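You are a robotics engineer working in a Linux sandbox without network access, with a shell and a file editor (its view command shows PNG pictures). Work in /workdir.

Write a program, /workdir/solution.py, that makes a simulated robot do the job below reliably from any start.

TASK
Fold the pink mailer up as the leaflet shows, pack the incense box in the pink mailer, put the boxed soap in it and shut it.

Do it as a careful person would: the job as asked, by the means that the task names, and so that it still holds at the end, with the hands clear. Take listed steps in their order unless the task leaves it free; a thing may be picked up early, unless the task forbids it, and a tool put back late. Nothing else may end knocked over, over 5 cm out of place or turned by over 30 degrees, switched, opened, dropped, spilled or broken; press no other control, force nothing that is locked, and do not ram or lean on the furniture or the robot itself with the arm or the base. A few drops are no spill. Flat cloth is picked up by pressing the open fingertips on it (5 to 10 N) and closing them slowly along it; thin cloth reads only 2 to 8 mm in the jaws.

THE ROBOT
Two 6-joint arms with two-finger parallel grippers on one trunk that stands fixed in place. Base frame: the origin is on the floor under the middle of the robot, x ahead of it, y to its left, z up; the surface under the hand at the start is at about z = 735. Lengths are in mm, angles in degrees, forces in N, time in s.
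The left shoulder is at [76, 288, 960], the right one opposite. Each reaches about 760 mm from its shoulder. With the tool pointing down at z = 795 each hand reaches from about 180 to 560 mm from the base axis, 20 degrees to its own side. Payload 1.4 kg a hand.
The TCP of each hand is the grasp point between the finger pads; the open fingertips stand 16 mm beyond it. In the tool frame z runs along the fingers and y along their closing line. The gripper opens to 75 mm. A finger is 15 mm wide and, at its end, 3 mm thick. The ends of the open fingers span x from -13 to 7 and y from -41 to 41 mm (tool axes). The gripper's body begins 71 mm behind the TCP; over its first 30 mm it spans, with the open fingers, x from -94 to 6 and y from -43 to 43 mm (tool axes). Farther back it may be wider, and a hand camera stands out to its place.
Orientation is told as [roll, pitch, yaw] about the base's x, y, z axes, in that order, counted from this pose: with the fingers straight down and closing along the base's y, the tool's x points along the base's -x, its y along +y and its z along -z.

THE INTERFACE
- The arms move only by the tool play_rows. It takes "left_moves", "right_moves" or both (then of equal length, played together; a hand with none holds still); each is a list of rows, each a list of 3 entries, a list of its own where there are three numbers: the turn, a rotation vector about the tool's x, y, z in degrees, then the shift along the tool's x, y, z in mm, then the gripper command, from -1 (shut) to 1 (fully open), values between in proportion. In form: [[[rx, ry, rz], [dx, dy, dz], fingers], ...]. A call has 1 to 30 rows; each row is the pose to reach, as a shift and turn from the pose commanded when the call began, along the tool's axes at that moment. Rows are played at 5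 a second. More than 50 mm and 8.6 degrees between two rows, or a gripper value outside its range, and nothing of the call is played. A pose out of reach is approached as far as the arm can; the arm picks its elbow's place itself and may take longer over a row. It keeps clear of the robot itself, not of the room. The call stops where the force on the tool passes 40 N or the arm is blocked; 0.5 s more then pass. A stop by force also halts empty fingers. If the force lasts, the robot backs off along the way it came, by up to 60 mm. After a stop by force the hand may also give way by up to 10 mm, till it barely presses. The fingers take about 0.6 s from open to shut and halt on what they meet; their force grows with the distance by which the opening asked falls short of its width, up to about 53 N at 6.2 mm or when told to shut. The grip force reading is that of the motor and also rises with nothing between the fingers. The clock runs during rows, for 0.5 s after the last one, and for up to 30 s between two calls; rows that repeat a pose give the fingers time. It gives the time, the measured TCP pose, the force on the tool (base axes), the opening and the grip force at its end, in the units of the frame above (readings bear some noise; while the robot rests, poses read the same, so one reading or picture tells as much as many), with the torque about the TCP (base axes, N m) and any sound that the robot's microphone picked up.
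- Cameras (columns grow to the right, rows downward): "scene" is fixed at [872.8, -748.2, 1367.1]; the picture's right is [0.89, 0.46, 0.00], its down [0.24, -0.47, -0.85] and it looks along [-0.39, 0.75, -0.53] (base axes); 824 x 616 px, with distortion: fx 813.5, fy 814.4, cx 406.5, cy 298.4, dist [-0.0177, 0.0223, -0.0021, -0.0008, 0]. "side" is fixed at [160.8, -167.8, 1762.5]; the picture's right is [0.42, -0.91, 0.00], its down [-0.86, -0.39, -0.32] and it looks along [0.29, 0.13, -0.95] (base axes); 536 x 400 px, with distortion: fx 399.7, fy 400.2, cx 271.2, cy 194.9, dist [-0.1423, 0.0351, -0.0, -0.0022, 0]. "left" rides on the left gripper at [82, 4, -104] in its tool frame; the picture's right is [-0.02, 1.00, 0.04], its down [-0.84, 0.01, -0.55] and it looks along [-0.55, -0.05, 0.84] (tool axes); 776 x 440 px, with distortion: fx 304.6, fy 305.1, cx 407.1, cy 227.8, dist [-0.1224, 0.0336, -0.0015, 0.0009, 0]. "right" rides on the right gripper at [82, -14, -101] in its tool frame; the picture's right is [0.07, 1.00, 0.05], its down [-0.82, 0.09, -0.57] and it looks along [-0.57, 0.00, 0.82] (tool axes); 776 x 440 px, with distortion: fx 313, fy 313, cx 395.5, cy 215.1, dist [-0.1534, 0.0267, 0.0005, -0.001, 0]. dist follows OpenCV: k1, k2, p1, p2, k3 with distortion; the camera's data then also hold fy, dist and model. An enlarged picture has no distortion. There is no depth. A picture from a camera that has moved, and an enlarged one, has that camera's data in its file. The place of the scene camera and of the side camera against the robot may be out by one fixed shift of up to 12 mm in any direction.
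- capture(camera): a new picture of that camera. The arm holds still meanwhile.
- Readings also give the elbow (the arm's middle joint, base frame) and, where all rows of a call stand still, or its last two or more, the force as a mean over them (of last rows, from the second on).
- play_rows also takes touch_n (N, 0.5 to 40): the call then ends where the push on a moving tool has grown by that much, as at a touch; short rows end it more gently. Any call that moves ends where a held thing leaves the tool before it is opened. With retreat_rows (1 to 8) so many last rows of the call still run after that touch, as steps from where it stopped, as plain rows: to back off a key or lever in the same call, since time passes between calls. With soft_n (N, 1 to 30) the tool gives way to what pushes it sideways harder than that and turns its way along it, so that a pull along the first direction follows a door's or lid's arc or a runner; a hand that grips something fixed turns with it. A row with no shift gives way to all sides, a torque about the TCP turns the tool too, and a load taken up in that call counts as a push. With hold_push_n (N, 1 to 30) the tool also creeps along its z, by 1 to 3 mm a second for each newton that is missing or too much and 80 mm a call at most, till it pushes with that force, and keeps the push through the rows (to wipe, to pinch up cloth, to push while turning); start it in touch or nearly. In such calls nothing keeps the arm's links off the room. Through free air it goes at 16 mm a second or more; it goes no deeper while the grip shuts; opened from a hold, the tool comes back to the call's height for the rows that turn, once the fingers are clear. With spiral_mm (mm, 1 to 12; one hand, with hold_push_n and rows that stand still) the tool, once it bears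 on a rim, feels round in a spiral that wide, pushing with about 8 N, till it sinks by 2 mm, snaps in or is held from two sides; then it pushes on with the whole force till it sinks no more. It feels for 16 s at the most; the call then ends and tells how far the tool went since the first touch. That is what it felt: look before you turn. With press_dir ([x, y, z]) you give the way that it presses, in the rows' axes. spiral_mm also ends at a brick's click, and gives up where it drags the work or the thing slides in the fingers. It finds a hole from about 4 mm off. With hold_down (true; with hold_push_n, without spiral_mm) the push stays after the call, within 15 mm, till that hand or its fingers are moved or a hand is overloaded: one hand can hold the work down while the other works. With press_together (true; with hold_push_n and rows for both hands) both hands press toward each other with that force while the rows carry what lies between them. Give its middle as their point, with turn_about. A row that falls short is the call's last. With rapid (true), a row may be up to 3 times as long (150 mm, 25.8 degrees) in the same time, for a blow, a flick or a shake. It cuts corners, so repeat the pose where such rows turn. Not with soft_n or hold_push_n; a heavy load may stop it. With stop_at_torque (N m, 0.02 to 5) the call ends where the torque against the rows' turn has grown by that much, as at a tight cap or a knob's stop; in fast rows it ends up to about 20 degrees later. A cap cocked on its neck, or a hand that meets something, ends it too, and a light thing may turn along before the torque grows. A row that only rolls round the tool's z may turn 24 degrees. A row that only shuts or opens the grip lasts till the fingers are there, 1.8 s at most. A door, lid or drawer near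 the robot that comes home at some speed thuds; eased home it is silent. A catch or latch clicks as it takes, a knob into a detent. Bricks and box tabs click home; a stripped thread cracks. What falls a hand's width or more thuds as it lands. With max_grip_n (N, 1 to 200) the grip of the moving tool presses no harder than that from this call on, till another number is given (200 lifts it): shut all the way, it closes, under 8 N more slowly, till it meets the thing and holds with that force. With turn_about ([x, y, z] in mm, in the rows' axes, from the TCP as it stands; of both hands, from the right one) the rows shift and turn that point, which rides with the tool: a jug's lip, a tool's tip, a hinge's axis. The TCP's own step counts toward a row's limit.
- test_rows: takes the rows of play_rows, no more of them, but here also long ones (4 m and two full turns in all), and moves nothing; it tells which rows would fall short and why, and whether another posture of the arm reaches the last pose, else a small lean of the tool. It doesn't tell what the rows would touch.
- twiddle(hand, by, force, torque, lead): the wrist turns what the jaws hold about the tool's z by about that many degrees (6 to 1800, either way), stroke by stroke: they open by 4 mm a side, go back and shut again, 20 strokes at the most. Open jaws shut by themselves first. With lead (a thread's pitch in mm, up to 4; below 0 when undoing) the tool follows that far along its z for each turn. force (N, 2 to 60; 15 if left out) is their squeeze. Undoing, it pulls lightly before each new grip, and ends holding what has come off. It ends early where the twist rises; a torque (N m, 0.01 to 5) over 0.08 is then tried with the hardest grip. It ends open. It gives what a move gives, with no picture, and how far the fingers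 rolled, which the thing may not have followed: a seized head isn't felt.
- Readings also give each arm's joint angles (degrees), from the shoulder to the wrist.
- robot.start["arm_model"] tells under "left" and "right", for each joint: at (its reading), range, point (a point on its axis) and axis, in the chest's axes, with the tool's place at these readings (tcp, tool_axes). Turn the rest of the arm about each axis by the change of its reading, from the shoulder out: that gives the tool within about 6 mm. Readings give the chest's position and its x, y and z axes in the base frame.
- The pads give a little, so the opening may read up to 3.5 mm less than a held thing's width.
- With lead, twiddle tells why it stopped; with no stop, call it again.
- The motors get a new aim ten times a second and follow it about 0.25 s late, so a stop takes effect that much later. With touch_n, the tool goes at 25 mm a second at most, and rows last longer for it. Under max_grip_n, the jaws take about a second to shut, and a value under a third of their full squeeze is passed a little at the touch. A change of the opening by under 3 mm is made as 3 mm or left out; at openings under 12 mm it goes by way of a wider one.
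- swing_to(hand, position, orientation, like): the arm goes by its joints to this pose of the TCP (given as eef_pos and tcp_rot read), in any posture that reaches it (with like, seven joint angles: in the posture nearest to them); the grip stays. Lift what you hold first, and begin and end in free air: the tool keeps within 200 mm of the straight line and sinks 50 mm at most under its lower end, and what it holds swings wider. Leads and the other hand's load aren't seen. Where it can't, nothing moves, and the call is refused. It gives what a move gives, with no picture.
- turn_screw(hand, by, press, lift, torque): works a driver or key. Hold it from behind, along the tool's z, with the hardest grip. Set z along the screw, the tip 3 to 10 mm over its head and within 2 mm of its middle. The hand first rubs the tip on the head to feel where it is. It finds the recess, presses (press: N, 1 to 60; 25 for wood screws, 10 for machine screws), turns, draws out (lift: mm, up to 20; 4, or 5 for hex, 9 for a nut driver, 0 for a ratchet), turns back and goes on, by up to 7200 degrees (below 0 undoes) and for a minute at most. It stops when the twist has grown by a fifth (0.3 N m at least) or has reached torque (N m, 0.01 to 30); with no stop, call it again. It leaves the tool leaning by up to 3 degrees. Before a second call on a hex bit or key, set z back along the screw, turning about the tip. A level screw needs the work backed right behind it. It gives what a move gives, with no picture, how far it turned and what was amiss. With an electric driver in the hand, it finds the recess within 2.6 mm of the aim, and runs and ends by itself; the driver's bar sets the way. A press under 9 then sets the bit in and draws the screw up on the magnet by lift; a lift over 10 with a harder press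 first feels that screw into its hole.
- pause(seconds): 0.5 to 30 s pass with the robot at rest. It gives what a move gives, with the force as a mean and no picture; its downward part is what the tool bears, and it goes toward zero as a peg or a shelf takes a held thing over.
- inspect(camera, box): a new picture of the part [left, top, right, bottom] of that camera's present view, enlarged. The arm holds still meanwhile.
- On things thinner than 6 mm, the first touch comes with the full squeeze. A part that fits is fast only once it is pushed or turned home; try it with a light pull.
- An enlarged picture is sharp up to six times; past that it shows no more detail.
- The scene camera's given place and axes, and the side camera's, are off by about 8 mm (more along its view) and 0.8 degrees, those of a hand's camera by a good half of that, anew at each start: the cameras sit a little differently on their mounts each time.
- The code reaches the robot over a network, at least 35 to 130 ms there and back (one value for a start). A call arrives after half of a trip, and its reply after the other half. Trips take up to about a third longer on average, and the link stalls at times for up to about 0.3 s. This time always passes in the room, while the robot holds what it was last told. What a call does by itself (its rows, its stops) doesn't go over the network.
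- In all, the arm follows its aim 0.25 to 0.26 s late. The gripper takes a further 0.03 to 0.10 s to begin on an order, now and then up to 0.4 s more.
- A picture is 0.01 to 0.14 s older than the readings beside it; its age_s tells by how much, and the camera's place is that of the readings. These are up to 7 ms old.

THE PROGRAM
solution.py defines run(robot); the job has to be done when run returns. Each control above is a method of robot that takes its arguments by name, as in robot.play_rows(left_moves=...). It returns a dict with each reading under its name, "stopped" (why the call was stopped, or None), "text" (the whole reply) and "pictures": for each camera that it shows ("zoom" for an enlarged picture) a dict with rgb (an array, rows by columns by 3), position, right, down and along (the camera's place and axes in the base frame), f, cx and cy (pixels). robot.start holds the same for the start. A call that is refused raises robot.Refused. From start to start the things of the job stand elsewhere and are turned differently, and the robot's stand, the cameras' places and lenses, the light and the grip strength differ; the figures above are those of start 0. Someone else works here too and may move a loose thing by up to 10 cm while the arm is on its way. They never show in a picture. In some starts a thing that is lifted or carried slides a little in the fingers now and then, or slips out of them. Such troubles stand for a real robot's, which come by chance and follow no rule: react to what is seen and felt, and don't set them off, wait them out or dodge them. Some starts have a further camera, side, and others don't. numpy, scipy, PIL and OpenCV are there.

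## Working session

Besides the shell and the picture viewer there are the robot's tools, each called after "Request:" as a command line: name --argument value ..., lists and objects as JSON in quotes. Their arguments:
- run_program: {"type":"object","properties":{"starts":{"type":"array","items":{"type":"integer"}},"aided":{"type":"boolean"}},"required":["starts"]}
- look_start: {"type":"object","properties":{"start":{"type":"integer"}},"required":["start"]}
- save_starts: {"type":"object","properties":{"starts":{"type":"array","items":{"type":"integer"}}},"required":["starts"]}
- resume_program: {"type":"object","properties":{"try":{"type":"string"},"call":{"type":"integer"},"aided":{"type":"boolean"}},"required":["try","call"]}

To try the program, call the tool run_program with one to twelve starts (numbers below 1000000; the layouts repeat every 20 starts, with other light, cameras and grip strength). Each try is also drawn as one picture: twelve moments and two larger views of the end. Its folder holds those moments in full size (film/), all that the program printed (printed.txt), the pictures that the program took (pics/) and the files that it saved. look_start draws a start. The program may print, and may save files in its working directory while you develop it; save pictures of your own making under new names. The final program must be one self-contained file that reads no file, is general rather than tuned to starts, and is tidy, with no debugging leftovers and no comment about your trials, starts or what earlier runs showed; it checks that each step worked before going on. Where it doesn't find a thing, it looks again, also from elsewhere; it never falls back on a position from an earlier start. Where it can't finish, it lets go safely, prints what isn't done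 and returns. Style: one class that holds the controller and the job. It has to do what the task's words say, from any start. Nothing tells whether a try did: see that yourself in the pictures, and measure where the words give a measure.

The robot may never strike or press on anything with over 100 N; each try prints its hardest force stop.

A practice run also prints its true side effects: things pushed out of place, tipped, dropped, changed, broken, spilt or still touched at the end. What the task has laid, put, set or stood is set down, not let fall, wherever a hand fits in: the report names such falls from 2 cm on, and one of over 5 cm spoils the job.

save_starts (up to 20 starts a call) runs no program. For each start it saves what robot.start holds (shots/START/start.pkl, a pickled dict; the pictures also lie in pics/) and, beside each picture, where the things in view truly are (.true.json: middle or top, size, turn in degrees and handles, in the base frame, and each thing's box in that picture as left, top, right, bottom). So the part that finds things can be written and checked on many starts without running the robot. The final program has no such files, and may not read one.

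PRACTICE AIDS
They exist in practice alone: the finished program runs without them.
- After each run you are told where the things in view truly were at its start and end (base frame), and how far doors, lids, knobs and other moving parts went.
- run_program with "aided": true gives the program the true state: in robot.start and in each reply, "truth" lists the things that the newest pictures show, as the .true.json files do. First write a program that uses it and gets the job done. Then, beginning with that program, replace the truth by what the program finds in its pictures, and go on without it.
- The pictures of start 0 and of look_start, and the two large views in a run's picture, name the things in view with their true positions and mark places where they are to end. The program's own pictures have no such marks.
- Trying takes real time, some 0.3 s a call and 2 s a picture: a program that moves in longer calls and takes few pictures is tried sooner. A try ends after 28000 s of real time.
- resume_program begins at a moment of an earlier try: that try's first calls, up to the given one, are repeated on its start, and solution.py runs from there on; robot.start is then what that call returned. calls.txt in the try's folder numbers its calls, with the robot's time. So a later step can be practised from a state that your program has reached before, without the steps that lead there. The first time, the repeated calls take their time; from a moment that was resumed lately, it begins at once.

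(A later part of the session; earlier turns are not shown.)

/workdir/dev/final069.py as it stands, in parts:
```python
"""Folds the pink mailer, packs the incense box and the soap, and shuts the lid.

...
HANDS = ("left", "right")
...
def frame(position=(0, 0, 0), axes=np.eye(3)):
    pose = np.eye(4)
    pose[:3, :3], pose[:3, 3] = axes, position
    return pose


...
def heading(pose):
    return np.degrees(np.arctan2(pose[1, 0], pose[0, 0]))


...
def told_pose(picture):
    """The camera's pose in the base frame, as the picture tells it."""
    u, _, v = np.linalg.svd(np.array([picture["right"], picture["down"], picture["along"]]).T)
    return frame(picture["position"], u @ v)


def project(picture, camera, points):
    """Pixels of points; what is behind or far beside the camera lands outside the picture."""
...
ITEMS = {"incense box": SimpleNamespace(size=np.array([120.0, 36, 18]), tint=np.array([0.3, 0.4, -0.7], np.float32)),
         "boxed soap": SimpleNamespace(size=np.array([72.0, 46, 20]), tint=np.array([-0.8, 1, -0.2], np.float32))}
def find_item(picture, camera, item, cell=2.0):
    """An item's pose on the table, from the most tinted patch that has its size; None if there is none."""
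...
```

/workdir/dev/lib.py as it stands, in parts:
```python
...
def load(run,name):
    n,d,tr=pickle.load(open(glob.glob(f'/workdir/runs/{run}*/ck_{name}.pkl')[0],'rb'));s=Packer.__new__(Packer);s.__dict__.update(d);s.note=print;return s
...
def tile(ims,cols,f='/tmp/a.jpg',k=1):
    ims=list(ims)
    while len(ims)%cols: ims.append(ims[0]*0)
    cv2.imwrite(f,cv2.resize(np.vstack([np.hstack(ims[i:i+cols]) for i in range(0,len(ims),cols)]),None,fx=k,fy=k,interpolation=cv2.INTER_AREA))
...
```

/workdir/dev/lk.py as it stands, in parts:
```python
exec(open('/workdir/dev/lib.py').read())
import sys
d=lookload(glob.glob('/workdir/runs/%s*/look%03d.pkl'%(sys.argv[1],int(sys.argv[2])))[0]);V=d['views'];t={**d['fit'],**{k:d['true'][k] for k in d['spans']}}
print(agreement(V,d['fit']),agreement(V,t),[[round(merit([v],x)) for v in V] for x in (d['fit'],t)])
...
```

View /workdir/runs/069_start115/film.png

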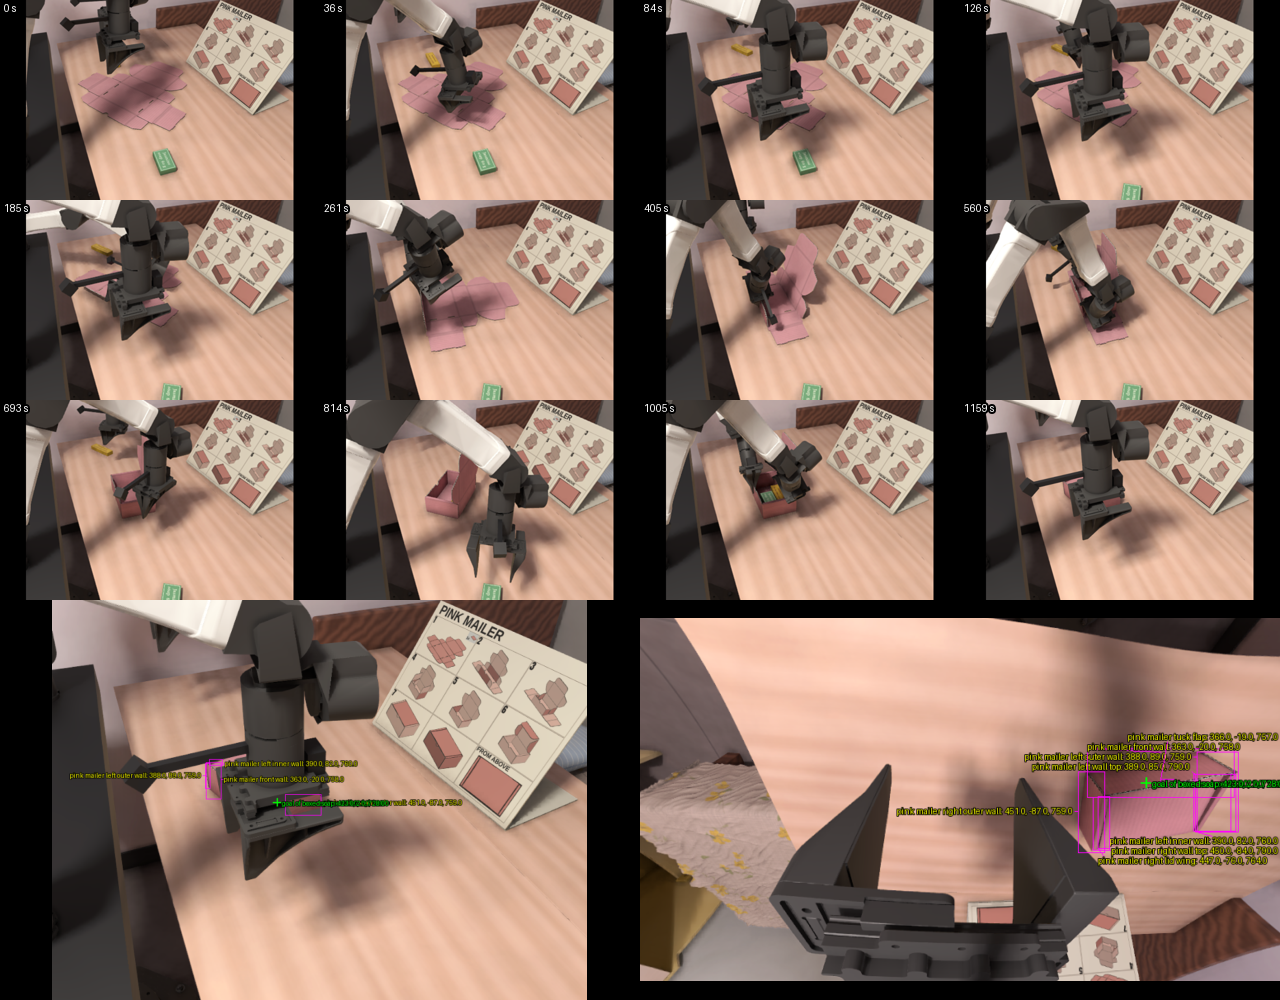

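```bash
cd /workdir; cat > dev/ends.py <<'E'
exec(open('/workdir/dev/lib.py').read())
import sys,json
def crop(f,r,z):
    j=json.load(open(f[:-3]+'json'));im=cv2.imread(f);j.setdefault('f',j.get('fx'))
    P=project(j,told_pose(j),np.array([418,0,z])+np.r_[np.eye(3),-np.eye(3)]*(r,r,50));c=P.mean(0);h=np.ptp(P,axis=0).max()/2
    return cv2.resize(cv2.getRectSubPix(im,(int(2.2*h),int(1.8*h)),tuple(c)),(250,205),interpolation=cv2.INTER_AREA)
I=[]
for d in sorted(glob.glob('/workdir/runs/%s*'%sys.argv[1])):
    key=lambda f:int(f.split('/')[-1].split('_')[0])
    L,R=(sorted(glob.glob(d+'/pics/*_%s.png'%h),key=key) for h in HANDS)
    ims=[crop(L[-3],125,760),crop(L[-1],125,775),crop(R[-1],125,775)];cv2.putText(ims[0],d.split('start')[1],(5,22),0,.8,(255,255,255),2);I+=ims
tile(I,6)
E
python3 dev/ends.py 069; grep -n -i "stop\|force" runs/069_start111/calls.txt | head; sed -n 55,135p runs/069_start111/calls.txt | awk '{printf "%s:%s:%s ",$1,$2,$4}'; ls runs/069_start111/pics | grep png | sed -n 22,50p | tr '\n' ' '
```

```text
55:57.7:capture 56:58.7:play_rows 57:61.9:play_rows 58:62.7:play_rows 59:63.5:play_rows 60:64.5:play_rows 61:64.5:capture 62:65.8:play_rows 63:66.6:play_rows 64:67.3:play_rows 65:68.3:play_rows 66:69.5:play_rows 67:71.3:play_rows 68:72.5:play_rows 69:73.3:play_rows 70:74.1:play_rows 71:74.2:capture 72:76.1:play_rows 73:76.2:capture 74:77.3:play_rows 75:78.1:swing_to 76:78.8:swing_to 77:81.6:play_rows 78:82.6:play_rows 79:85.4:play_rows 80:86.4:play_rows 81:86.4:capture 82:87.5:play_rows 83:89.3:play_rows 84:90.0:play_rows 85:90.8:play_rows 86:91.8:play_rows 87:91.9:capture 88:93.1:play_rows 89:93.9:play_rows 90:94.7:play_rows 91:95.7:play_rows 92:96.7:play_rows 93:97.6:play_rows 94:98.6:play_rows 95:99.8:play_rows 96:100.8:play_rows 97:104.4:play_rows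 98:105.4:play_rows 99:108.8:play_rows 100:109.9:play_rows 101:111.1:play_rows 102:112.9:play_rows 103:113.0:capture 104:113.1:capture 105:114.2:play_rows 106:117.2:play_rows 107:117.9:play_rows 108:118.7:play_rows 109:119.7:play_rows 110:119.8:capture 111:121.0:play_rows 112:121.8:play_rows 113:122.5:play_rows 114:123.5:play_rows 115:124.5:play_rows 116:125.7:play_rows 117:126.7:play_rows 118:127.7:play_rows 119:131.1:play_rows 120:132.1:play_rows 121:135.3:play_rows 122:136.5:play_rows 123:137.6:play_rows 124:139.4:play_rows 125:140.4:play_rows 126:141.4:play_rows 127:143.8:play_rows 128:143.8:inspect 129:144.0:inspect 130:144.1:capture 131:144.2:capture 132:148.6:play_rows 133:151.0:play_rows 134:151.8:play_rows 135:153.2:play_rows 059_right.png 061_zoom.png 062_zoom.png 064_left.png 071_left.png 083_left.png 085_right.png 094_left.png 101_left.png 121_left.png 122_right.png 129_right.png 150_zoom.png 151_zoom.png 152_left.png 153_right.png 172_zoom.png 173_zoom.png 174_left.png 175_right.png 180_zoom.png 181_zoom.png 182_left.png 201_zoom.png 202_zoom.png 203_left.png 218_zoom.png 219_zoom.png 220_left.png 
```

View /tmp/a.jpg

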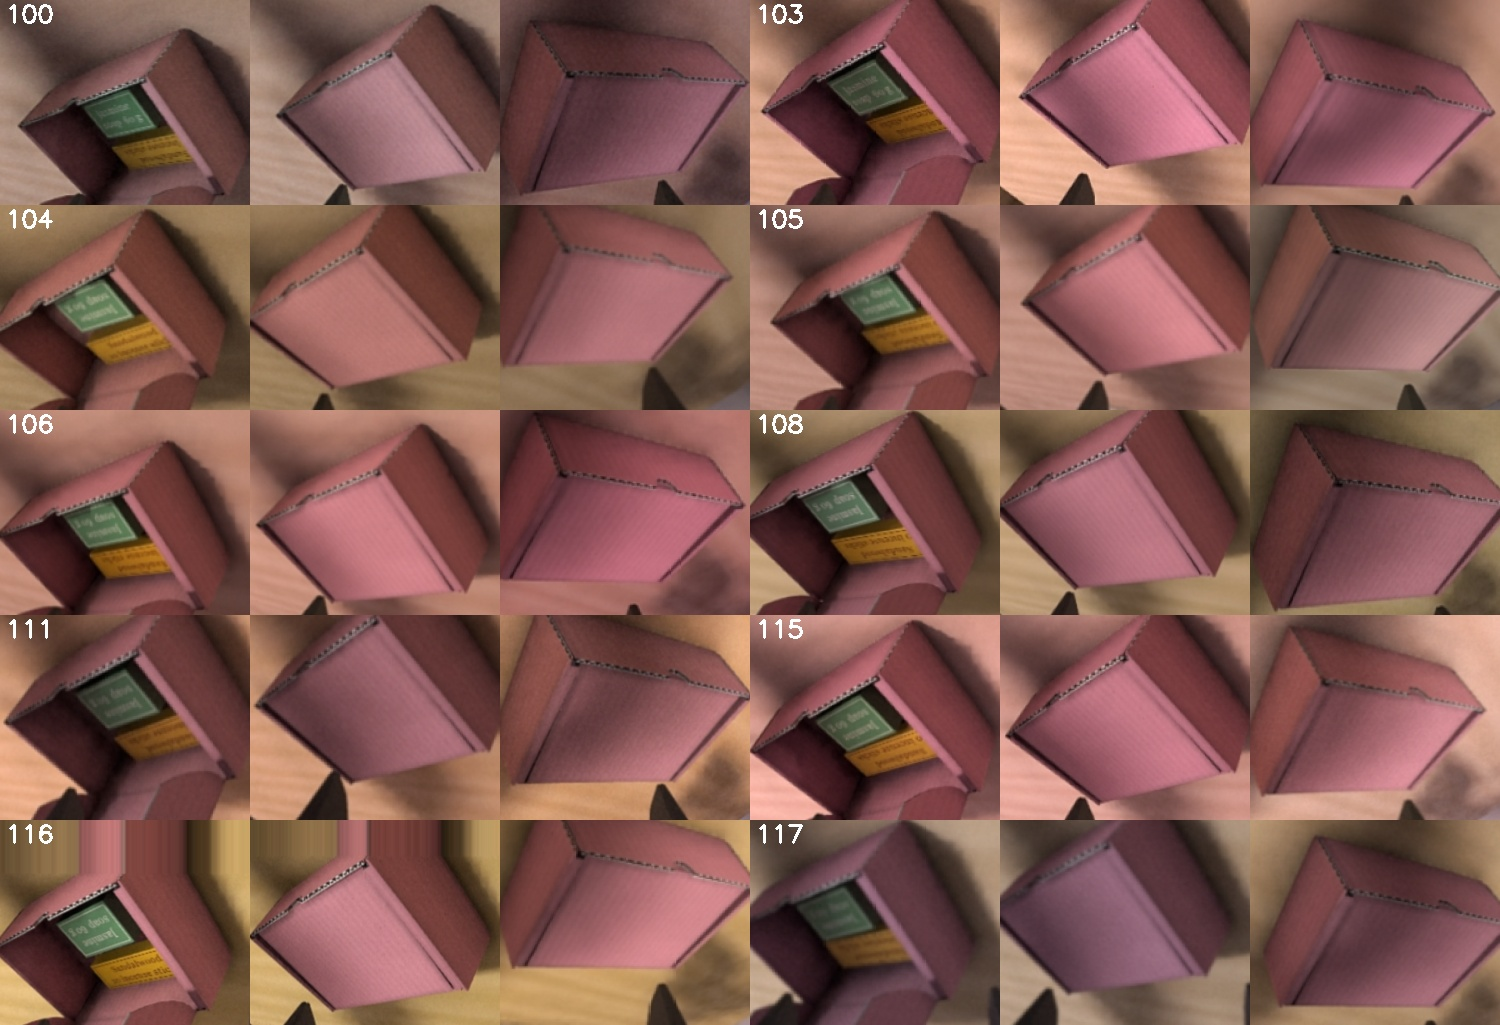

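```bash
cd /workdir; cat > /tmp/r.py <<'E'
exec(open('/workdir/dev/lib.py').read())
import json
I=[]
for n in '064_left 071_left 083_left 085_right 094_left 101_left'.split():
    f='runs/069_start111/pics/'+n;j=json.load(open(f+'.json'));im=cv2.imread(f+'.png');j.setdefault('f',j.get('fx'));j['rgb']=im[:,:,::-1]
    c=frame((0,0,-735))@told_pose(j);r=find_item(j,c,ITEMS['incense box'])
    print(n,c[:3,3],None if r is None else np.r_[r[:2,3],heading(r)])
    cv2.putText(im,n,(5,30),0,1,(255,255,255),2);I.append(im)
tile(I,3,k=.6)
E
python3 /tmp/r.py; grep -n swing_to runs/069_start111/calls.txt | awk '{printf "%s ",$2}'
```

```text
064_left [225.1 337.5 325.3] [426.4 288.9  92.4]
071_left [464.  354.1 215.2] [448.7 300.9  92.5]
083_left [462.6 352.8 213.6] None
085_right [ 219.6 -340.2  319.7] None
094_left [448.8 330.3 405.7] [385. 270.  90.]
101_left [410.2 323.4 215.2] [393.1 266.   91.9]
2.2 3.0 78.1 78.8 195.6 196.3 576.0 576.8 
```

View /tmp/a.jpg

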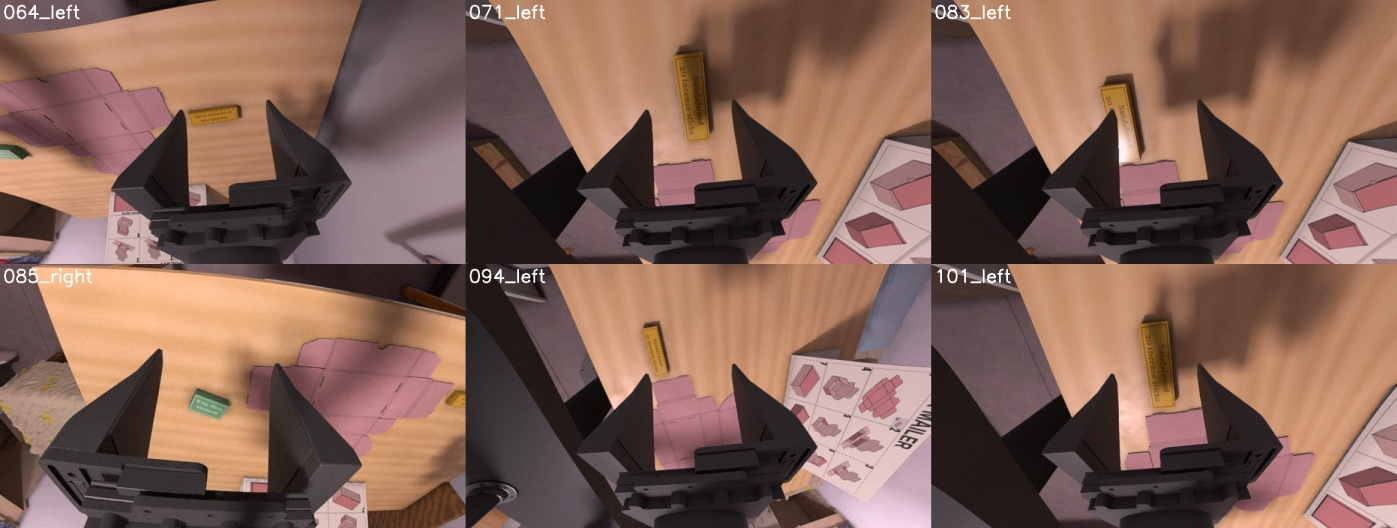

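```bash
cd /workdir; cmp solution.py runs/069_start111/solution.py
```

```text
(no output)
```

Request:
run_program --starts '[101,102,107,109,110,112,113,114,118,119]' --aided false

```text
start 101: the program ran to its end; ended at 1259 s after 880 calls; force stops 0; side effects: none; picture: runs/070_start101/film.png
truly, at the start (base frame, mm): pink mailer middle [478.0, -154.0, 733.0], turned 17.0 degrees; incense box middle [417.0, 238.0, 741.0], turned -85.0 degrees; pink mailer inside top [477.0, -150.0, 735.0], turned 17.0 degrees; boxed soap middle [437.0, -365.0, 742.0], turned -70.0 degrees; pink mailer left inner wall middle [292.0, -210.0, 733.0], turned to 0.0 degrees (shut 90.0, open 0.0); pink mailer left wall top middle [325.0, -200.0, 733.0], turned to 0.0 degrees (shut 90.0, open 0.0); pink mailer left outer wall middle [359.0, -190.0, 733.0], turned to -0.0 degrees (shut 90.0, open 0.0); pink mailer left front ear middle [393.0, -273.0, 733.0], turned to -0.0 degrees (shut 90.0, open 0.0); pink mailer left back ear middle [341.0, -102.0, 733.0], turned to 0.0 degrees (shut 90.0, open 0.0); pink mailer front wall middle [504.0, -240.0, 733.0], turned to 0.0 degrees (shut 90.0, open 0.0); pink mailer back wall middle [452.0, -67.0, 733.0], turned to -0.0 degrees (shut 90.0, open 0.0); pink mailer left lid wing middle [325.0, -12.0, 733.0], turned to 0.0 degrees (shut 90.0, open 0.0); pink mailer lid middle [426.0, 18.0, 733.0], turned to -0.0 degrees (shut 90.0, open 0.0); pink mailer tuck flap middle [402.0, 100.0, 733.0], turned to -0.0 degrees (shut 90.0, open 0.0); pink mailer right front ear middle [615.0, -205.0, 733.0], turned to -0.0 degrees (shut 90.0, open 0.0); pink mailer right outer wall middle [598.0, -117.0, 733.0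], turned to -0.0 degrees (shut 90.0, open 0.0)
truly, at the end (base frame, mm): pink mailer middle [416.0, -4.0, 733.0], turned -70.0 degrees; incense box middle [450.0, 16.0, 744.0], turned -70.0 degrees; pink mailer inside top [420.0, -2.0, 735.0], turned -70.0 degrees; pink mailer left wall top middle [385.0, 81.0, 797.0], turned to 82.5 degrees (shut 90.0, open 0.0); pink mailer left outer wall middle [384.0, 84.0, 765.0], turned to 89.6 degrees (shut 90.0, open 0.0); pink mailer right front ear middle [417.0, -100.0, 764.0], turned to 89.5 degrees (shut 90.0, open 0.0); pink mailer left back ear middle [415.0, 92.0, 763.0], turned to 89.5 degrees (shut 90.0, open 0.0); pink mailer right wall top middle [448.0, -88.0, 797.0], turned to 86.1 degrees (shut 90.0, open 0.0); pink mailer left inner wall middle [386.0, 77.0, 766.0], turned to 96.8 degrees (shut 90.0, open 0.0); pink mailer left front ear middle [354.0, 69.0, 764.0], turned to 89.5 degrees (shut 90.0, open 0.0); pink mailer left lid wing middle [389.0, 72.0, 771.0], turned to 93.1 degrees (shut 90.0, open 0.0); pink mailer right outer wall middle [449.0, -91.0, 765.0], turned to 89.6 degrees (shut 90.0, open 0.0); pink mailer right inner wall middle [447.0, -84.0, 766.0], turned to 93.2 degrees (shut 90.0, open 0.0); pink mailer right lid wing middle [445.0, -80.0, 771.0], turned to 91.7 degrees (shut 90.0, open 0.0); pink mailer right back ear middle [478.0, -77.0, 763.0], turned to 89.5 degrees (shut 90.0, open 0.0); pink mailer front wall middle [361.0, -24.0, 765.0], turned to 89.2 degrees (shut 90.0, open 0.0)
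truly, parts that move: pink mailer left inner wall turns from 90 (shut) to 0 (open) degrees: 0 at the start, 0 to 106.2 on the way, 96.8 at the end; pink mailer left wall top turns from 90 (shut) to 0 (open) degrees: 0 at the start, 0 to 99.1 on the way, 82.5 at the end; pink mailer left outer wall turns from 90 (shut) to 0 (open) degrees: -0 at the start, -0.1 to 90.4 on the way, 89.6 at the end; pink mailer left front ear turns from 90 (shut) to 0 (open) degrees: -0 at the start, -1.8 to 157.3 on the way, 89.5 at the end; pink mailer left back ear turns from 90 (shut) to 0 (open) degrees: 0 at the start, -2.8 to 144.8 on the way, 89.5 at the end; pink mailer front wall turns from 90 (shut) to 0 (open) degrees: 0 at the start, 0 to 135.8 on the way, 89.2 at the end; pink mailer back wall turns from 90 (shut) to 0 (open) degrees: -0 at the start, -0.3 to 136.5 on the way, 91.2 at the end; pink mailer left lid wing turns from 90 (shut) to 0 (open) degrees: 0 at the start, 0 to 160.8 on the way, 93.1 at the end

start 102: the program ran to its end; ended at 1168 s after 787 calls; force stops 0; side effects: none; picture: runs/070_start102/film.png
truly, at the start (base frame, mm): pink mailer middle [379.0, -27.0, 745.0], turned -107.0 degrees; incense box middle [482.0, 290.0, 753.0], turned -96.0 degrees; pink mailer inside top [383.0, -28.0, 747.0], turned -107.0 degrees; boxed soap middle [430.0, -348.0, 754.0], turned -135.0 degrees; pink mailer left front ear middle [329.0, 110.0, 745.0], turned to -0.0 degrees (shut 90.0, open 0.0); pink mailer left outer wall middle [417.0, 92.0, 745.0], turned to -0.0 degrees (shut 90.0, open 0.0); pink mailer right inner wall middle [322.0, -212.0, 745.0], turned to 0.0 degrees (shut 90.0, open 0.0); pink mailer left wall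 top middle [427.0, 126.0, 745.0], turned to 0.0 degrees (shut 90.0, open 0.0); pink mailer right wall top middle [332.0, -180.0, 745.0], turned to 0.0 degrees (shut 90.0, open 0.0); pink mailer front wall middle [293.0, 0.0, 745.0], turned to 0.0 degrees (shut 90.0, open 0.0); pink mailer right outer wall middle [342.0, -146.0, 745.0], turned to -0.0 degrees (shut 90.0, open 0.0); pink mailer left inner wall middle [437.0, 158.0, 745.0], turned to 0.0 degrees (shut 90.0, open 0.0); pink mailer right back ear middle [430.0, -164.0, 745.0], turned to 0.0 degrees (shut 90.0, open 0.0); pink mailer right front ear middle [260.0, -112.0, 745.0], turned to -0.0 degrees (shut 90.0, open 0.0); pink mailer left back ear middle [499.0, 58.0, 745.0], turned to 0.0 degrees (shut 90.0, open 0.0); pink mailer back wall middle [466.0, -54.0, 745.0], turned to -0.0 degrees (shut 90.0, open 0.0)
truly, at the end (base frame, mm): pink mailer middle [412.0, -7.0, 745.0], turned -69.0 degrees; incense box middle [448.0, 9.0, 756.0], turned 111.0 degrees; pink mailer inside top [416.0, -5.0, 747.0], turned -69.0 degrees; pink mailer left wall top middle [379.0, 77.0, 809.0], turned to 82.5 degrees (shut 90.0, open 0.0); pink mailer left outer wall middle [378.0, 80.0, 777.0], turned to 89.6 degrees (shut 90.0, open 0.0); pink mailer left back ear middle [409.0, 89.0, 775.0], turned to 89.5 degrees (shut 90.0, open 0.0); pink mailer left inner wall middle [381.0, 74.0, 778.0], turned to 96.8 degrees (shut 90.0, open 0.0); pink mailer right front ear middle [414.0, -103.0, 776.0], turned to 89.5 degrees (shut 90.0, open 0.0); pink mailer left lid wing middle [383.0, 70.0, 783.0], turned to 90.4 degrees (shut 90.0, open 0.0); pink mailer left front ear middle [349.0, 65.0, 776.0], turned to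 89.5 degrees (shut 90.0, open 0.0); pink mailer right wall top middle [445.0, -91.0, 808.0], turned to 86.0 degrees (shut 90.0, open 0.0); pink mailer right outer wall middle [447.0, -94.0, 777.0], turned to 89.6 degrees (shut 90.0, open 0.0); pink mailer right inner wall middle [444.0, -87.0, 778.0], turned to 93.4 degrees (shut 90.0, open 0.0); pink mailer right lid wing middle [443.0, -82.0, 783.0], turned to 91.2 degrees (shut 90.0, open 0.0); pink mailer right back ear middle [475.0, -79.0, 775.0], turned to 89.5 degrees (shut 90.0, open 0.0); pink mailer front wall middle [357.0, -29.0, 776.0], turned to 89.2 degrees (shut 90.0, open 0.0)
truly, parts that move: pink mailer left front ear turns from 90 (shut) to 0 (open) degrees: -0 at the start, -2.4 to 161.1 on the way, 89.5 at the end; pink mailer left outer wall turns from 90 (shut) to 0 (open) degrees: -0 at the start, -0 to 90.4 on the way, 89.6 at the end; pink mailer right inner wall turns from 90 (shut) to 0 (open) degrees: 0 at the start, 0 to 103.5 on the way, 93.4 at the end; pink mailer left wall top turns from 90 (shut) to 0 (open) degrees: 0 at the start, 0 to 98.6 on the way, 82.5 at the end; pink mailer right wall top turns from 90 (shut) to 0 (open) degrees: 0 at the start, 0 to 98.6 on the way, 86 at the end; pink mailer front wall turns from 90 (shut) to 0 (open) degrees: 0 at the start, 0 to 136.3 on the way, 89.2 at the end; pink mailer right outer wall turns from 90 (shut) to 0 (open) degrees: -0 at the start, -0 to 90.4 on the way, 89.6 at the end; pink mailer left inner wall turns from 90 (shut) to 0 (open) degrees: 0 at the start, 0 to 103.9 on the way, 96.8 at the end

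start 107: the program ran to its end; ended at 1284 s after 841 calls; force stops 0; side effects: none; picture: runs/070_start107/film.png
truly, at the start (base frame, mm): pink mailer middle [368.0, 136.0, 740.0], turned -54.0 degrees; incense box middle [346.0, 380.0, 748.0], turned -84.0 degrees; pink mailer inside top [371.0, 138.0, 742.0], turned -54.0 degrees; boxed soap middle [391.0, -290.0, 749.0], turned -99.0 degrees; pink mailer left back ear middle [371.0, 282.0, 740.0], turned to 0.0 degrees (shut 90.0, open 0.0); pink mailer right front ear middle [364.0, -11.0, 740.0], turned to -0.0 degrees (shut 90.0, open 0.0); pink mailer back wall middle [441.0, 189.0, 740.0], turned to -0.0 degrees (shut 90.0, open 0.0); pink mailer left outer wall middle [294.0, 237.0, 740.0], turned to -0.0 degrees (shut 90.0, open 0.0); pink mailer left lid wing middle [451.0, 327.0, 740.0], turned to 0.0 degrees (shut 90.0, open 0.0); pink mailer left wall top middle [273.0, 265.0, 740.0], turned to 0.0 degrees (shut 90.0, open 0.0); pink mailer lid middle [513.0, 242.0, 740.0], turned to -0.0 degrees (shut 90.0, open 0.0); pink mailer left inner wall middle [253.0, 292.0, 740.0], turned to 0.0 degrees (shut 90.0, open 0.0); pink mailer front wall middle [295.0, 82.0, 740.0], turned to 0.0 degrees (shut 90.0, open 0.0); pink mailer right outer wall middle [441.0, 35.0, 740.0], turned to -0.0 degrees (shut 90.0, open 0.0); pink mailer right wall top middle [462.0, 7.0, 740.0], turned to 0.0 degrees (shut 90.0, open 0.0); pink mailer right inner wall middle [482.0, -21.0, 740.0], turned to 0.0 degrees (shut 90.0, open 0.0)
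truly, at the end (base frame, mm): pink mailer middle [414.0, 13.0, 740.0], turned -70.0 degrees; incense box middle [450.0, 28.0, 751.0], turned -70.0 degrees; pink mailer inside top [418.0, 14.0, 742.0], turned -70.0 degrees; pink mailer left wall top middle [383.0, 97.0, 804.0], turned to 82.2 degrees (shut 90.0, open 0.0); pink mailer left outer wall middle [382.0, 100.0, 772.0], turned to 89.6 degrees (shut 90.0, open 0.0); pink mailer left inner wall middle [384.0, 94.0, 773.0], turned to 97.1 degrees (shut 90.0, open 0.0); pink mailer left back ear middle [413.0, 108.0, 770.0], turned to 89.5 degrees (shut 90.0, open 0.0); pink mailer left front ear middle [352.0, 85.0, 771.0], turned to 89.5 degrees (shut 90.0, open 0.0); pink mailer left lid wing middle [386.0, 89.0, 778.0], turned to 91.8 degrees (shut 90.0, open 0.0); pink mailer right front ear middle [415.0, -83.0, 771.0], turned to 89.5 degrees (shut 90.0, open 0.0); pink mailer right wall top middle [446.0, -72.0, 804.0], turned to 84.7 degrees (shut 90.0, open 0.0); pink mailer right outer wall middle [447.0, -75.0, 772.0], turned to 89.6 degrees (shut 90.0, open 0.0); pink mailer right inner wall middle [444.0, -68.0, 773.0], turned to 94.6 degrees (shut 90.0, open 0.0); pink mailer right lid wing middle [443.0, -63.0, 778.0], turned to 92.7 degrees (shut 90.0, open 0.0); pink mailer right back ear middle [476.0, -61.0, 770.0], turned to 89.5 degrees (shut 90.0, open 0.0); pink mailer lid middle [415.0, 13.0, 801.0], turned to 91.1 degrees (shut 90.0, open 0.0)
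truly, parts that move: pink mailer left back ear turns from 90 (shut) to 0 (open) degrees: 0 at the start, -2.6 to 145.2 on the way, 89.5 at the end; pink mailer right front ear turns from 90 (shut) to 0 (open) degrees: -0 at the start, -2 to 152.8 on the way, 89.5 at the end; pink mailer back wall turns from 90 (shut) to 0 (open) degrees: -0 at the start, -0 to 136.3 on the way, 91.2 at the end; pink mailer left outer wall turns from 90 (shut) to 0 (open) degrees: -0 at the start, -0.1 to 90.4 on the way, 89.6 at the end; pink mailer left lid wing turns from 90 (shut) to 0 (open) degrees: 0 at the start, 0 to 158.1 on the way, 91.8 at the end; pink mailer left wall top turns from 90 (shut) to 0 (open) degrees: 0 at the start, 0 to 98.5 on the way, 82.2 at the end; pink mailer lid turns from 90 (shut) to 0 (open) degrees: -0 at the start, -5.7 to 91.1 on the way, 91.1 at the end; pink mailer left inner wall turns from 90 (shut) to 0 (open) degrees: 0 at the start, 0 to 108.5 on the way, 97.1 at the end

start 109: the program ran to its end; ended at 1148 s after 805 calls; force stops 0; side effects: none; picture: runs/070_start109/film.png
truly, at the start (base frame, mm): pink mailer middle [397.0, 51.0, 745.0], turned -83.0 degrees; incense box middle [455.0, 391.0, 753.0], turned -89.0 degrees; pink mailer inside top [401.0, 52.0, 747.0], turned -83.0 degrees; boxed soap middle [444.0, -208.0, 754.0], turned -87.0 degrees; pink mailer left wall top middle [377.0, 210.0, 745.0], turned to 0.0 degrees (shut 90.0, open 0.0); pink mailer left outer wall middle [382.0, 175.0, 745.0], turned to -0.0 degrees (shut 90.0, open 0.0); pink mailer left inner wall middle [373.0, 244.0, 745.0], turned to 0.0 degrees (shut 90.0, open 0.0); pink mailer left front ear middle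 [294.0, 155.0, 745.0], turned to -0.0 degrees (shut 90.0, open 0.0); pink mailer left back ear middle [471.0, 178.0, 745.0], turned to 0.0 degrees (shut 90.0, open 0.0); pink mailer right front ear middle [324.0, -75.0, 745.0], turned to -0.0 degrees (shut 90.0, open 0.0); pink mailer front wall middle [308.0, 40.0, 745.0], turned to 0.0 degrees (shut 90.0, open 0.0); pink mailer right outer wall middle [413.0, -73.0, 745.0], turned to -0.0 degrees (shut 90.0, open 0.0); pink mailer back wall middle [487.0, 63.0, 745.0], turned to -0.0 degrees (shut 90.0, open 0.0); pink mailer right wall top middle [418.0, -107.0, 745.0], turned to 0.0 degrees (shut 90.0, open 0.0); pink mailer right inner wall middle [422.0, -141.0, 745.0], turned to 0.0 degrees (shut 90.0, open 0.0); pink mailer left lid wing middle [563.0, 179.0, 745.0], turned to 0.0 degrees (shut 90.0, open 0.0)
truly, at the end (base frame, mm): pink mailer middle [420.0, 1.0, 745.0], turned -70.0 degrees; incense box middle [456.0, 16.0, 756.0], turned -71.0 degrees; pink mailer inside top [424.0, 3.0, 747.0], turned -70.0 degrees; boxed soap middle [410.0, -12.0, 757.0], turned -70.0 degrees; pink mailer left wall top middle [389.0, 86.0, 809.0], turned to 83.1 degrees (shut 90.0, open 0.0); pink mailer left outer wall middle [388.0, 89.0, 777.0], turned to 89.6 degrees (shut 90.0, open 0.0); pink mailer left inner wall middle [390.0, 83.0, 778.0], turned to 96.2 degrees (shut 90.0, open 0.0); pink mailer left back ear middle [419.0, 97.0, 775.0], turned to 89.5 degrees (shut 90.0, open 0.0); pink mailer left front ear middle [358.0, 75.0, 776.0], turned to 89.5 degrees (shut 90.0, open 0.0); pink mailer right front ear middle [420.0, -95.0, 776.0], turned to 89.5 degrees (shut 90.0, open 0.0); pink mailer left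 lid wing middle [393.0, 78.0, 782.0], turned to 92.7 degrees (shut 90.0, open 0.0); pink mailer right wall top middle [451.0, -83.0, 808.0], turned to 84.8 degrees (shut 90.0, open 0.0); pink mailer right outer wall middle [452.0, -86.0, 777.0], turned to 89.6 degrees (shut 90.0, open 0.0); pink mailer right inner wall middle [450.0, -80.0, 778.0], turned to 94.5 degrees (shut 90.0, open 0.0); pink mailer right lid wing middle [448.0, -74.0, 782.0], turned to 94.0 degrees (shut 90.0, open 0.0); pink mailer right back ear middle [481.0, -72.0, 775.0], turned to 89.5 degrees (shut 90.0, open 0.0)
truly, parts that move: pink mailer left wall top turns from 90 (shut) to 0 (open) degrees: 0 at the start, 0 to 98.4 on the way, 83.1 at the end; pink mailer left outer wall turns from 90 (shut) to 0 (open) degrees: -0 at the start, -0.1 to 90.4 on the way, 89.6 at the end; pink mailer left inner wall turns from 90 (shut) to 0 (open) degrees: 0 at the start, 0 to 104.3 on the way, 96.2 at the end; pink mailer left front ear turns from 90 (shut) to 0 (open) degrees: -0 at the start, -1.9 to 161.1 on the way, 89.5 at the end; pink mailer left back ear turns from 90 (shut) to 0 (open) degrees: 0 at the start, -2.7 to 147 on the way, 89.5 at the end; pink mailer right front ear turns from 90 (shut) to 0 (open) degrees: -0 at the start, -1.9 to 153.6 on the way, 89.5 at the end; pink mailer front wall turns from 90 (shut) to 0 (open) degrees: 0 at the start, 0 to 135.9 on the way, 89.2 at the end; pink mailer right outer wall turns from 90 (shut) to 0 (open) degrees: -0 at the start, -0 to 90.4 on the way, 89.6 at the end

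start 110: the program ran to its end; ended at 1170 s after 796 calls; force stops 1, the hardest at 40 N; side effects: none; picture: runs/070_start110/film.png
truly, at the start (base frame, mm): pink mailer middle [425.0, -64.0, 731.0], turned -93.0 degrees; incense box middle [471.0, 269.0, 739.0], turned -86.0 degrees; pink mailer inside top [429.0, -64.0, 733.0], turned -93.0 degrees; boxed soap middle [488.0, -352.0, 740.0], turned -84.0 degrees; pink mailer left front ear middle [342.0, 57.0, 731.0], turned to -0.0 degrees (shut 90.0, open 0.0); pink mailer left wall top middle [434.0, 96.0, 731.0], turned to 0.0 degrees (shut 90.0, open 0.0); pink mailer left inner wall middle [436.0, 130.0, 731.0], turned to 0.0 degrees (shut 90.0, open 0.0); pink mailer left outer wall middle [432.0, 61.0, 731.0], turned to -0.0 degrees (shut 90.0, open 0.0); pink mailer front wall middle [335.0, -59.0, 731.0], turned to 0.0 degrees (shut 90.0, open 0.0); pink mailer left back ear middle [520.0, 48.0, 731.0], turned to 0.0 degrees (shut 90.0, open 0.0); pink mailer back wall middle [515.0, -69.0, 731.0], turned to -0.0 degrees (shut 90.0, open 0.0); pink mailer right front ear middle [329.0, -175.0, 731.0], turned to -0.0 degrees (shut 90.0, open 0.0); pink mailer left lid wing middle [611.0, 32.0, 731.0], turned to 0.0 degrees (shut 90.0, open 0.0); pink mailer right inner wall middle [414.0, -257.0, 731.0], turned to 0.0 degrees (shut 90.0, open 0.0); pink mailer right outer wall middle [418.0, -188.0, 731.0], turned to -0.0 degrees (shut 90.0, open 0.0); teal pyjama shorts middle [528.0, 40.0, 630.0], its own corners (two of the hem, then the upper outer ends) [[268.0, 340.0, 634.0], [314.0, -293.0, 634.0], [784.0, -141.0, 634.0], [755.0, 252.0, 639.0]], the middle of its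 top edge [770.0, 58.0, 630.0], 100% lying open
truly, at the end (base frame, mm): pink mailer middle [423.0, 2.0, 731.0], turned -68.0 degrees; incense box middle [449.0, 18.0, 742.0], turned -73.0 degrees; pink mailer inside top [427.0, 3.0, 733.0], turned -68.0 degrees; boxed soap middle [410.0, -12.0, 743.0], turned 108.0 degrees; pink mailer left wall top middle [389.0, 85.0, 795.0], turned to 83.3 degrees (shut 90.0, open 0.0); pink mailer left outer wall middle [388.0, 89.0, 763.0], turned to 89.6 degrees (shut 90.0, open 0.0); pink mailer left back ear middle [419.0, 97.0, 761.0], turned to 89.5 degrees (shut 90.0, open 0.0); pink mailer right front ear middle [426.0, -94.0, 762.0], turned to 89.5 degrees (shut 90.0, open 0.0); pink mailer left inner wall middle [390.0, 82.0, 764.0], turned to 96.0 degrees (shut 90.0, open 0.0); pink mailer left front ear middle [358.0, 73.0, 762.0], turned to 89.5 degrees (shut 90.0, open 0.0); pink mailer left lid wing middle [393.0, 77.0, 769.0], turned to 92.2 degrees (shut 90.0, open 0.0); pink mailer right wall top middle [457.0, -82.0, 795.0], turned to 84.0 degrees (shut 90.0, open 0.0); pink mailer right outer wall middle [458.0, -85.0, 763.0], turned to 89.6 degrees (shut 90.0, open 0.0); pink mailer right inner wall middle [455.0, -78.0, 764.0], turned to 95.4 degrees (shut 90.0, open 0.0); pink mailer right lid wing middle [454.0, -73.0, 769.0], turned to 92.9 degrees (shut 90.0, open 0.0); pink mailer front wall middle [368.0, -20.0, 763.0], turned to 89.2 degrees (shut 90.0, open 0.0)
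truly, parts that move: pink mailer left front ear turns from 90 (shut) to 0 (open) degrees: -0 at the start, -3.2 to 158.5 on the way, 89.5 at the end; pink mailer left wall top turns from 90 (shut) to 0 (open) degrees: 0 at the start, 0 to 98.3 on the way, 83.3 at the end; pink mailer left inner wall turns from 90 (shut) to 0 (open) degrees: 0 at the start, 0 to 106.8 on the way, 96 at the end; pink mailer left outer wall turns from 90 (shut) to 0 (open) degrees: -0 at the start, -0 to 90.4 on the way, 89.6 at the end; pink mailer front wall turns from 90 (shut) to 0 (open) degrees: 0 at the start, 0 to 137 on the way, 89.2 at the end; pink mailer left back ear turns from 90 (shut) to 0 (open) degrees: 0 at the start, -2.7 to 145.5 on the way, 89.5 at the end; pink mailer back wall turns from 90 (shut) to 0 (open) degrees: -0 at the start, -0 to 136.4 on the way, 91.2 at the end; pink mailer right front ear turns from 90 (shut) to 0 (open) degrees: -0 at the start, -3.2 to 153.6 on the way, 89.5 at the end

start 112: the program ran to its end; ended at 1230 s after 834 calls; force stops 0; side effects: none; picture: runs/070_start112/film.png
truly, at the start (base frame, mm): pink mailer middle [365.0, 64.0, 729.0], turned -103.0 degrees; incense box middle [367.0, 382.0, 736.0], turned -84.0 degrees; pink mailer inside top [369.0, 63.0, 730.0], turned -103.0 degrees; boxed soap middle [402.0, -235.0, 737.0], turned -83.0 degrees; pink mailer left front ear middle [304.0, 197.0, 729.0], turned to -0.0 degrees (shut 90.0, open 0.0); pink mailer left outer wall middle [393.0, 186.0, 729.0], turned to -0.0 degrees (shut 90.0, open 0.0); pink mailer left wall top middle [401.0, 220.0, 729.0], turned to 0.0 degrees (shut 90.0, open 0.0); pink mailer left inner wall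 middle [408.0, 253.0, 729.0], turned to 0.0 degrees (shut 90.0, open 0.0); pink mailer right front ear middle [252.0, -29.0, 729.0], turned to -0.0 degrees (shut 90.0, open 0.0); pink mailer right wall top middle [329.0, -92.0, 729.0], turned to 0.0 degrees (shut 90.0, open 0.0); pink mailer right outer wall middle [337.0, -58.0, 729.0], turned to -0.0 degrees (shut 90.0, open 0.0); pink mailer right inner wall middle [322.0, -125.0, 729.0], turned to 0.0 degrees (shut 90.0, open 0.0); pink mailer front wall middle [277.0, 84.0, 729.0], turned to 0.0 degrees (shut 90.0, open 0.0); pink mailer left back ear middle [478.0, 157.0, 729.0], turned to 0.0 degrees (shut 90.0, open 0.0); pink mailer right back ear middle [426.0, -69.0, 729.0], turned to 0.0 degrees (shut 90.0, open 0.0); pink mailer back wall middle [453.0, 44.0, 729.0], turned to -0.0 degrees (shut 90.0, open 0.0)
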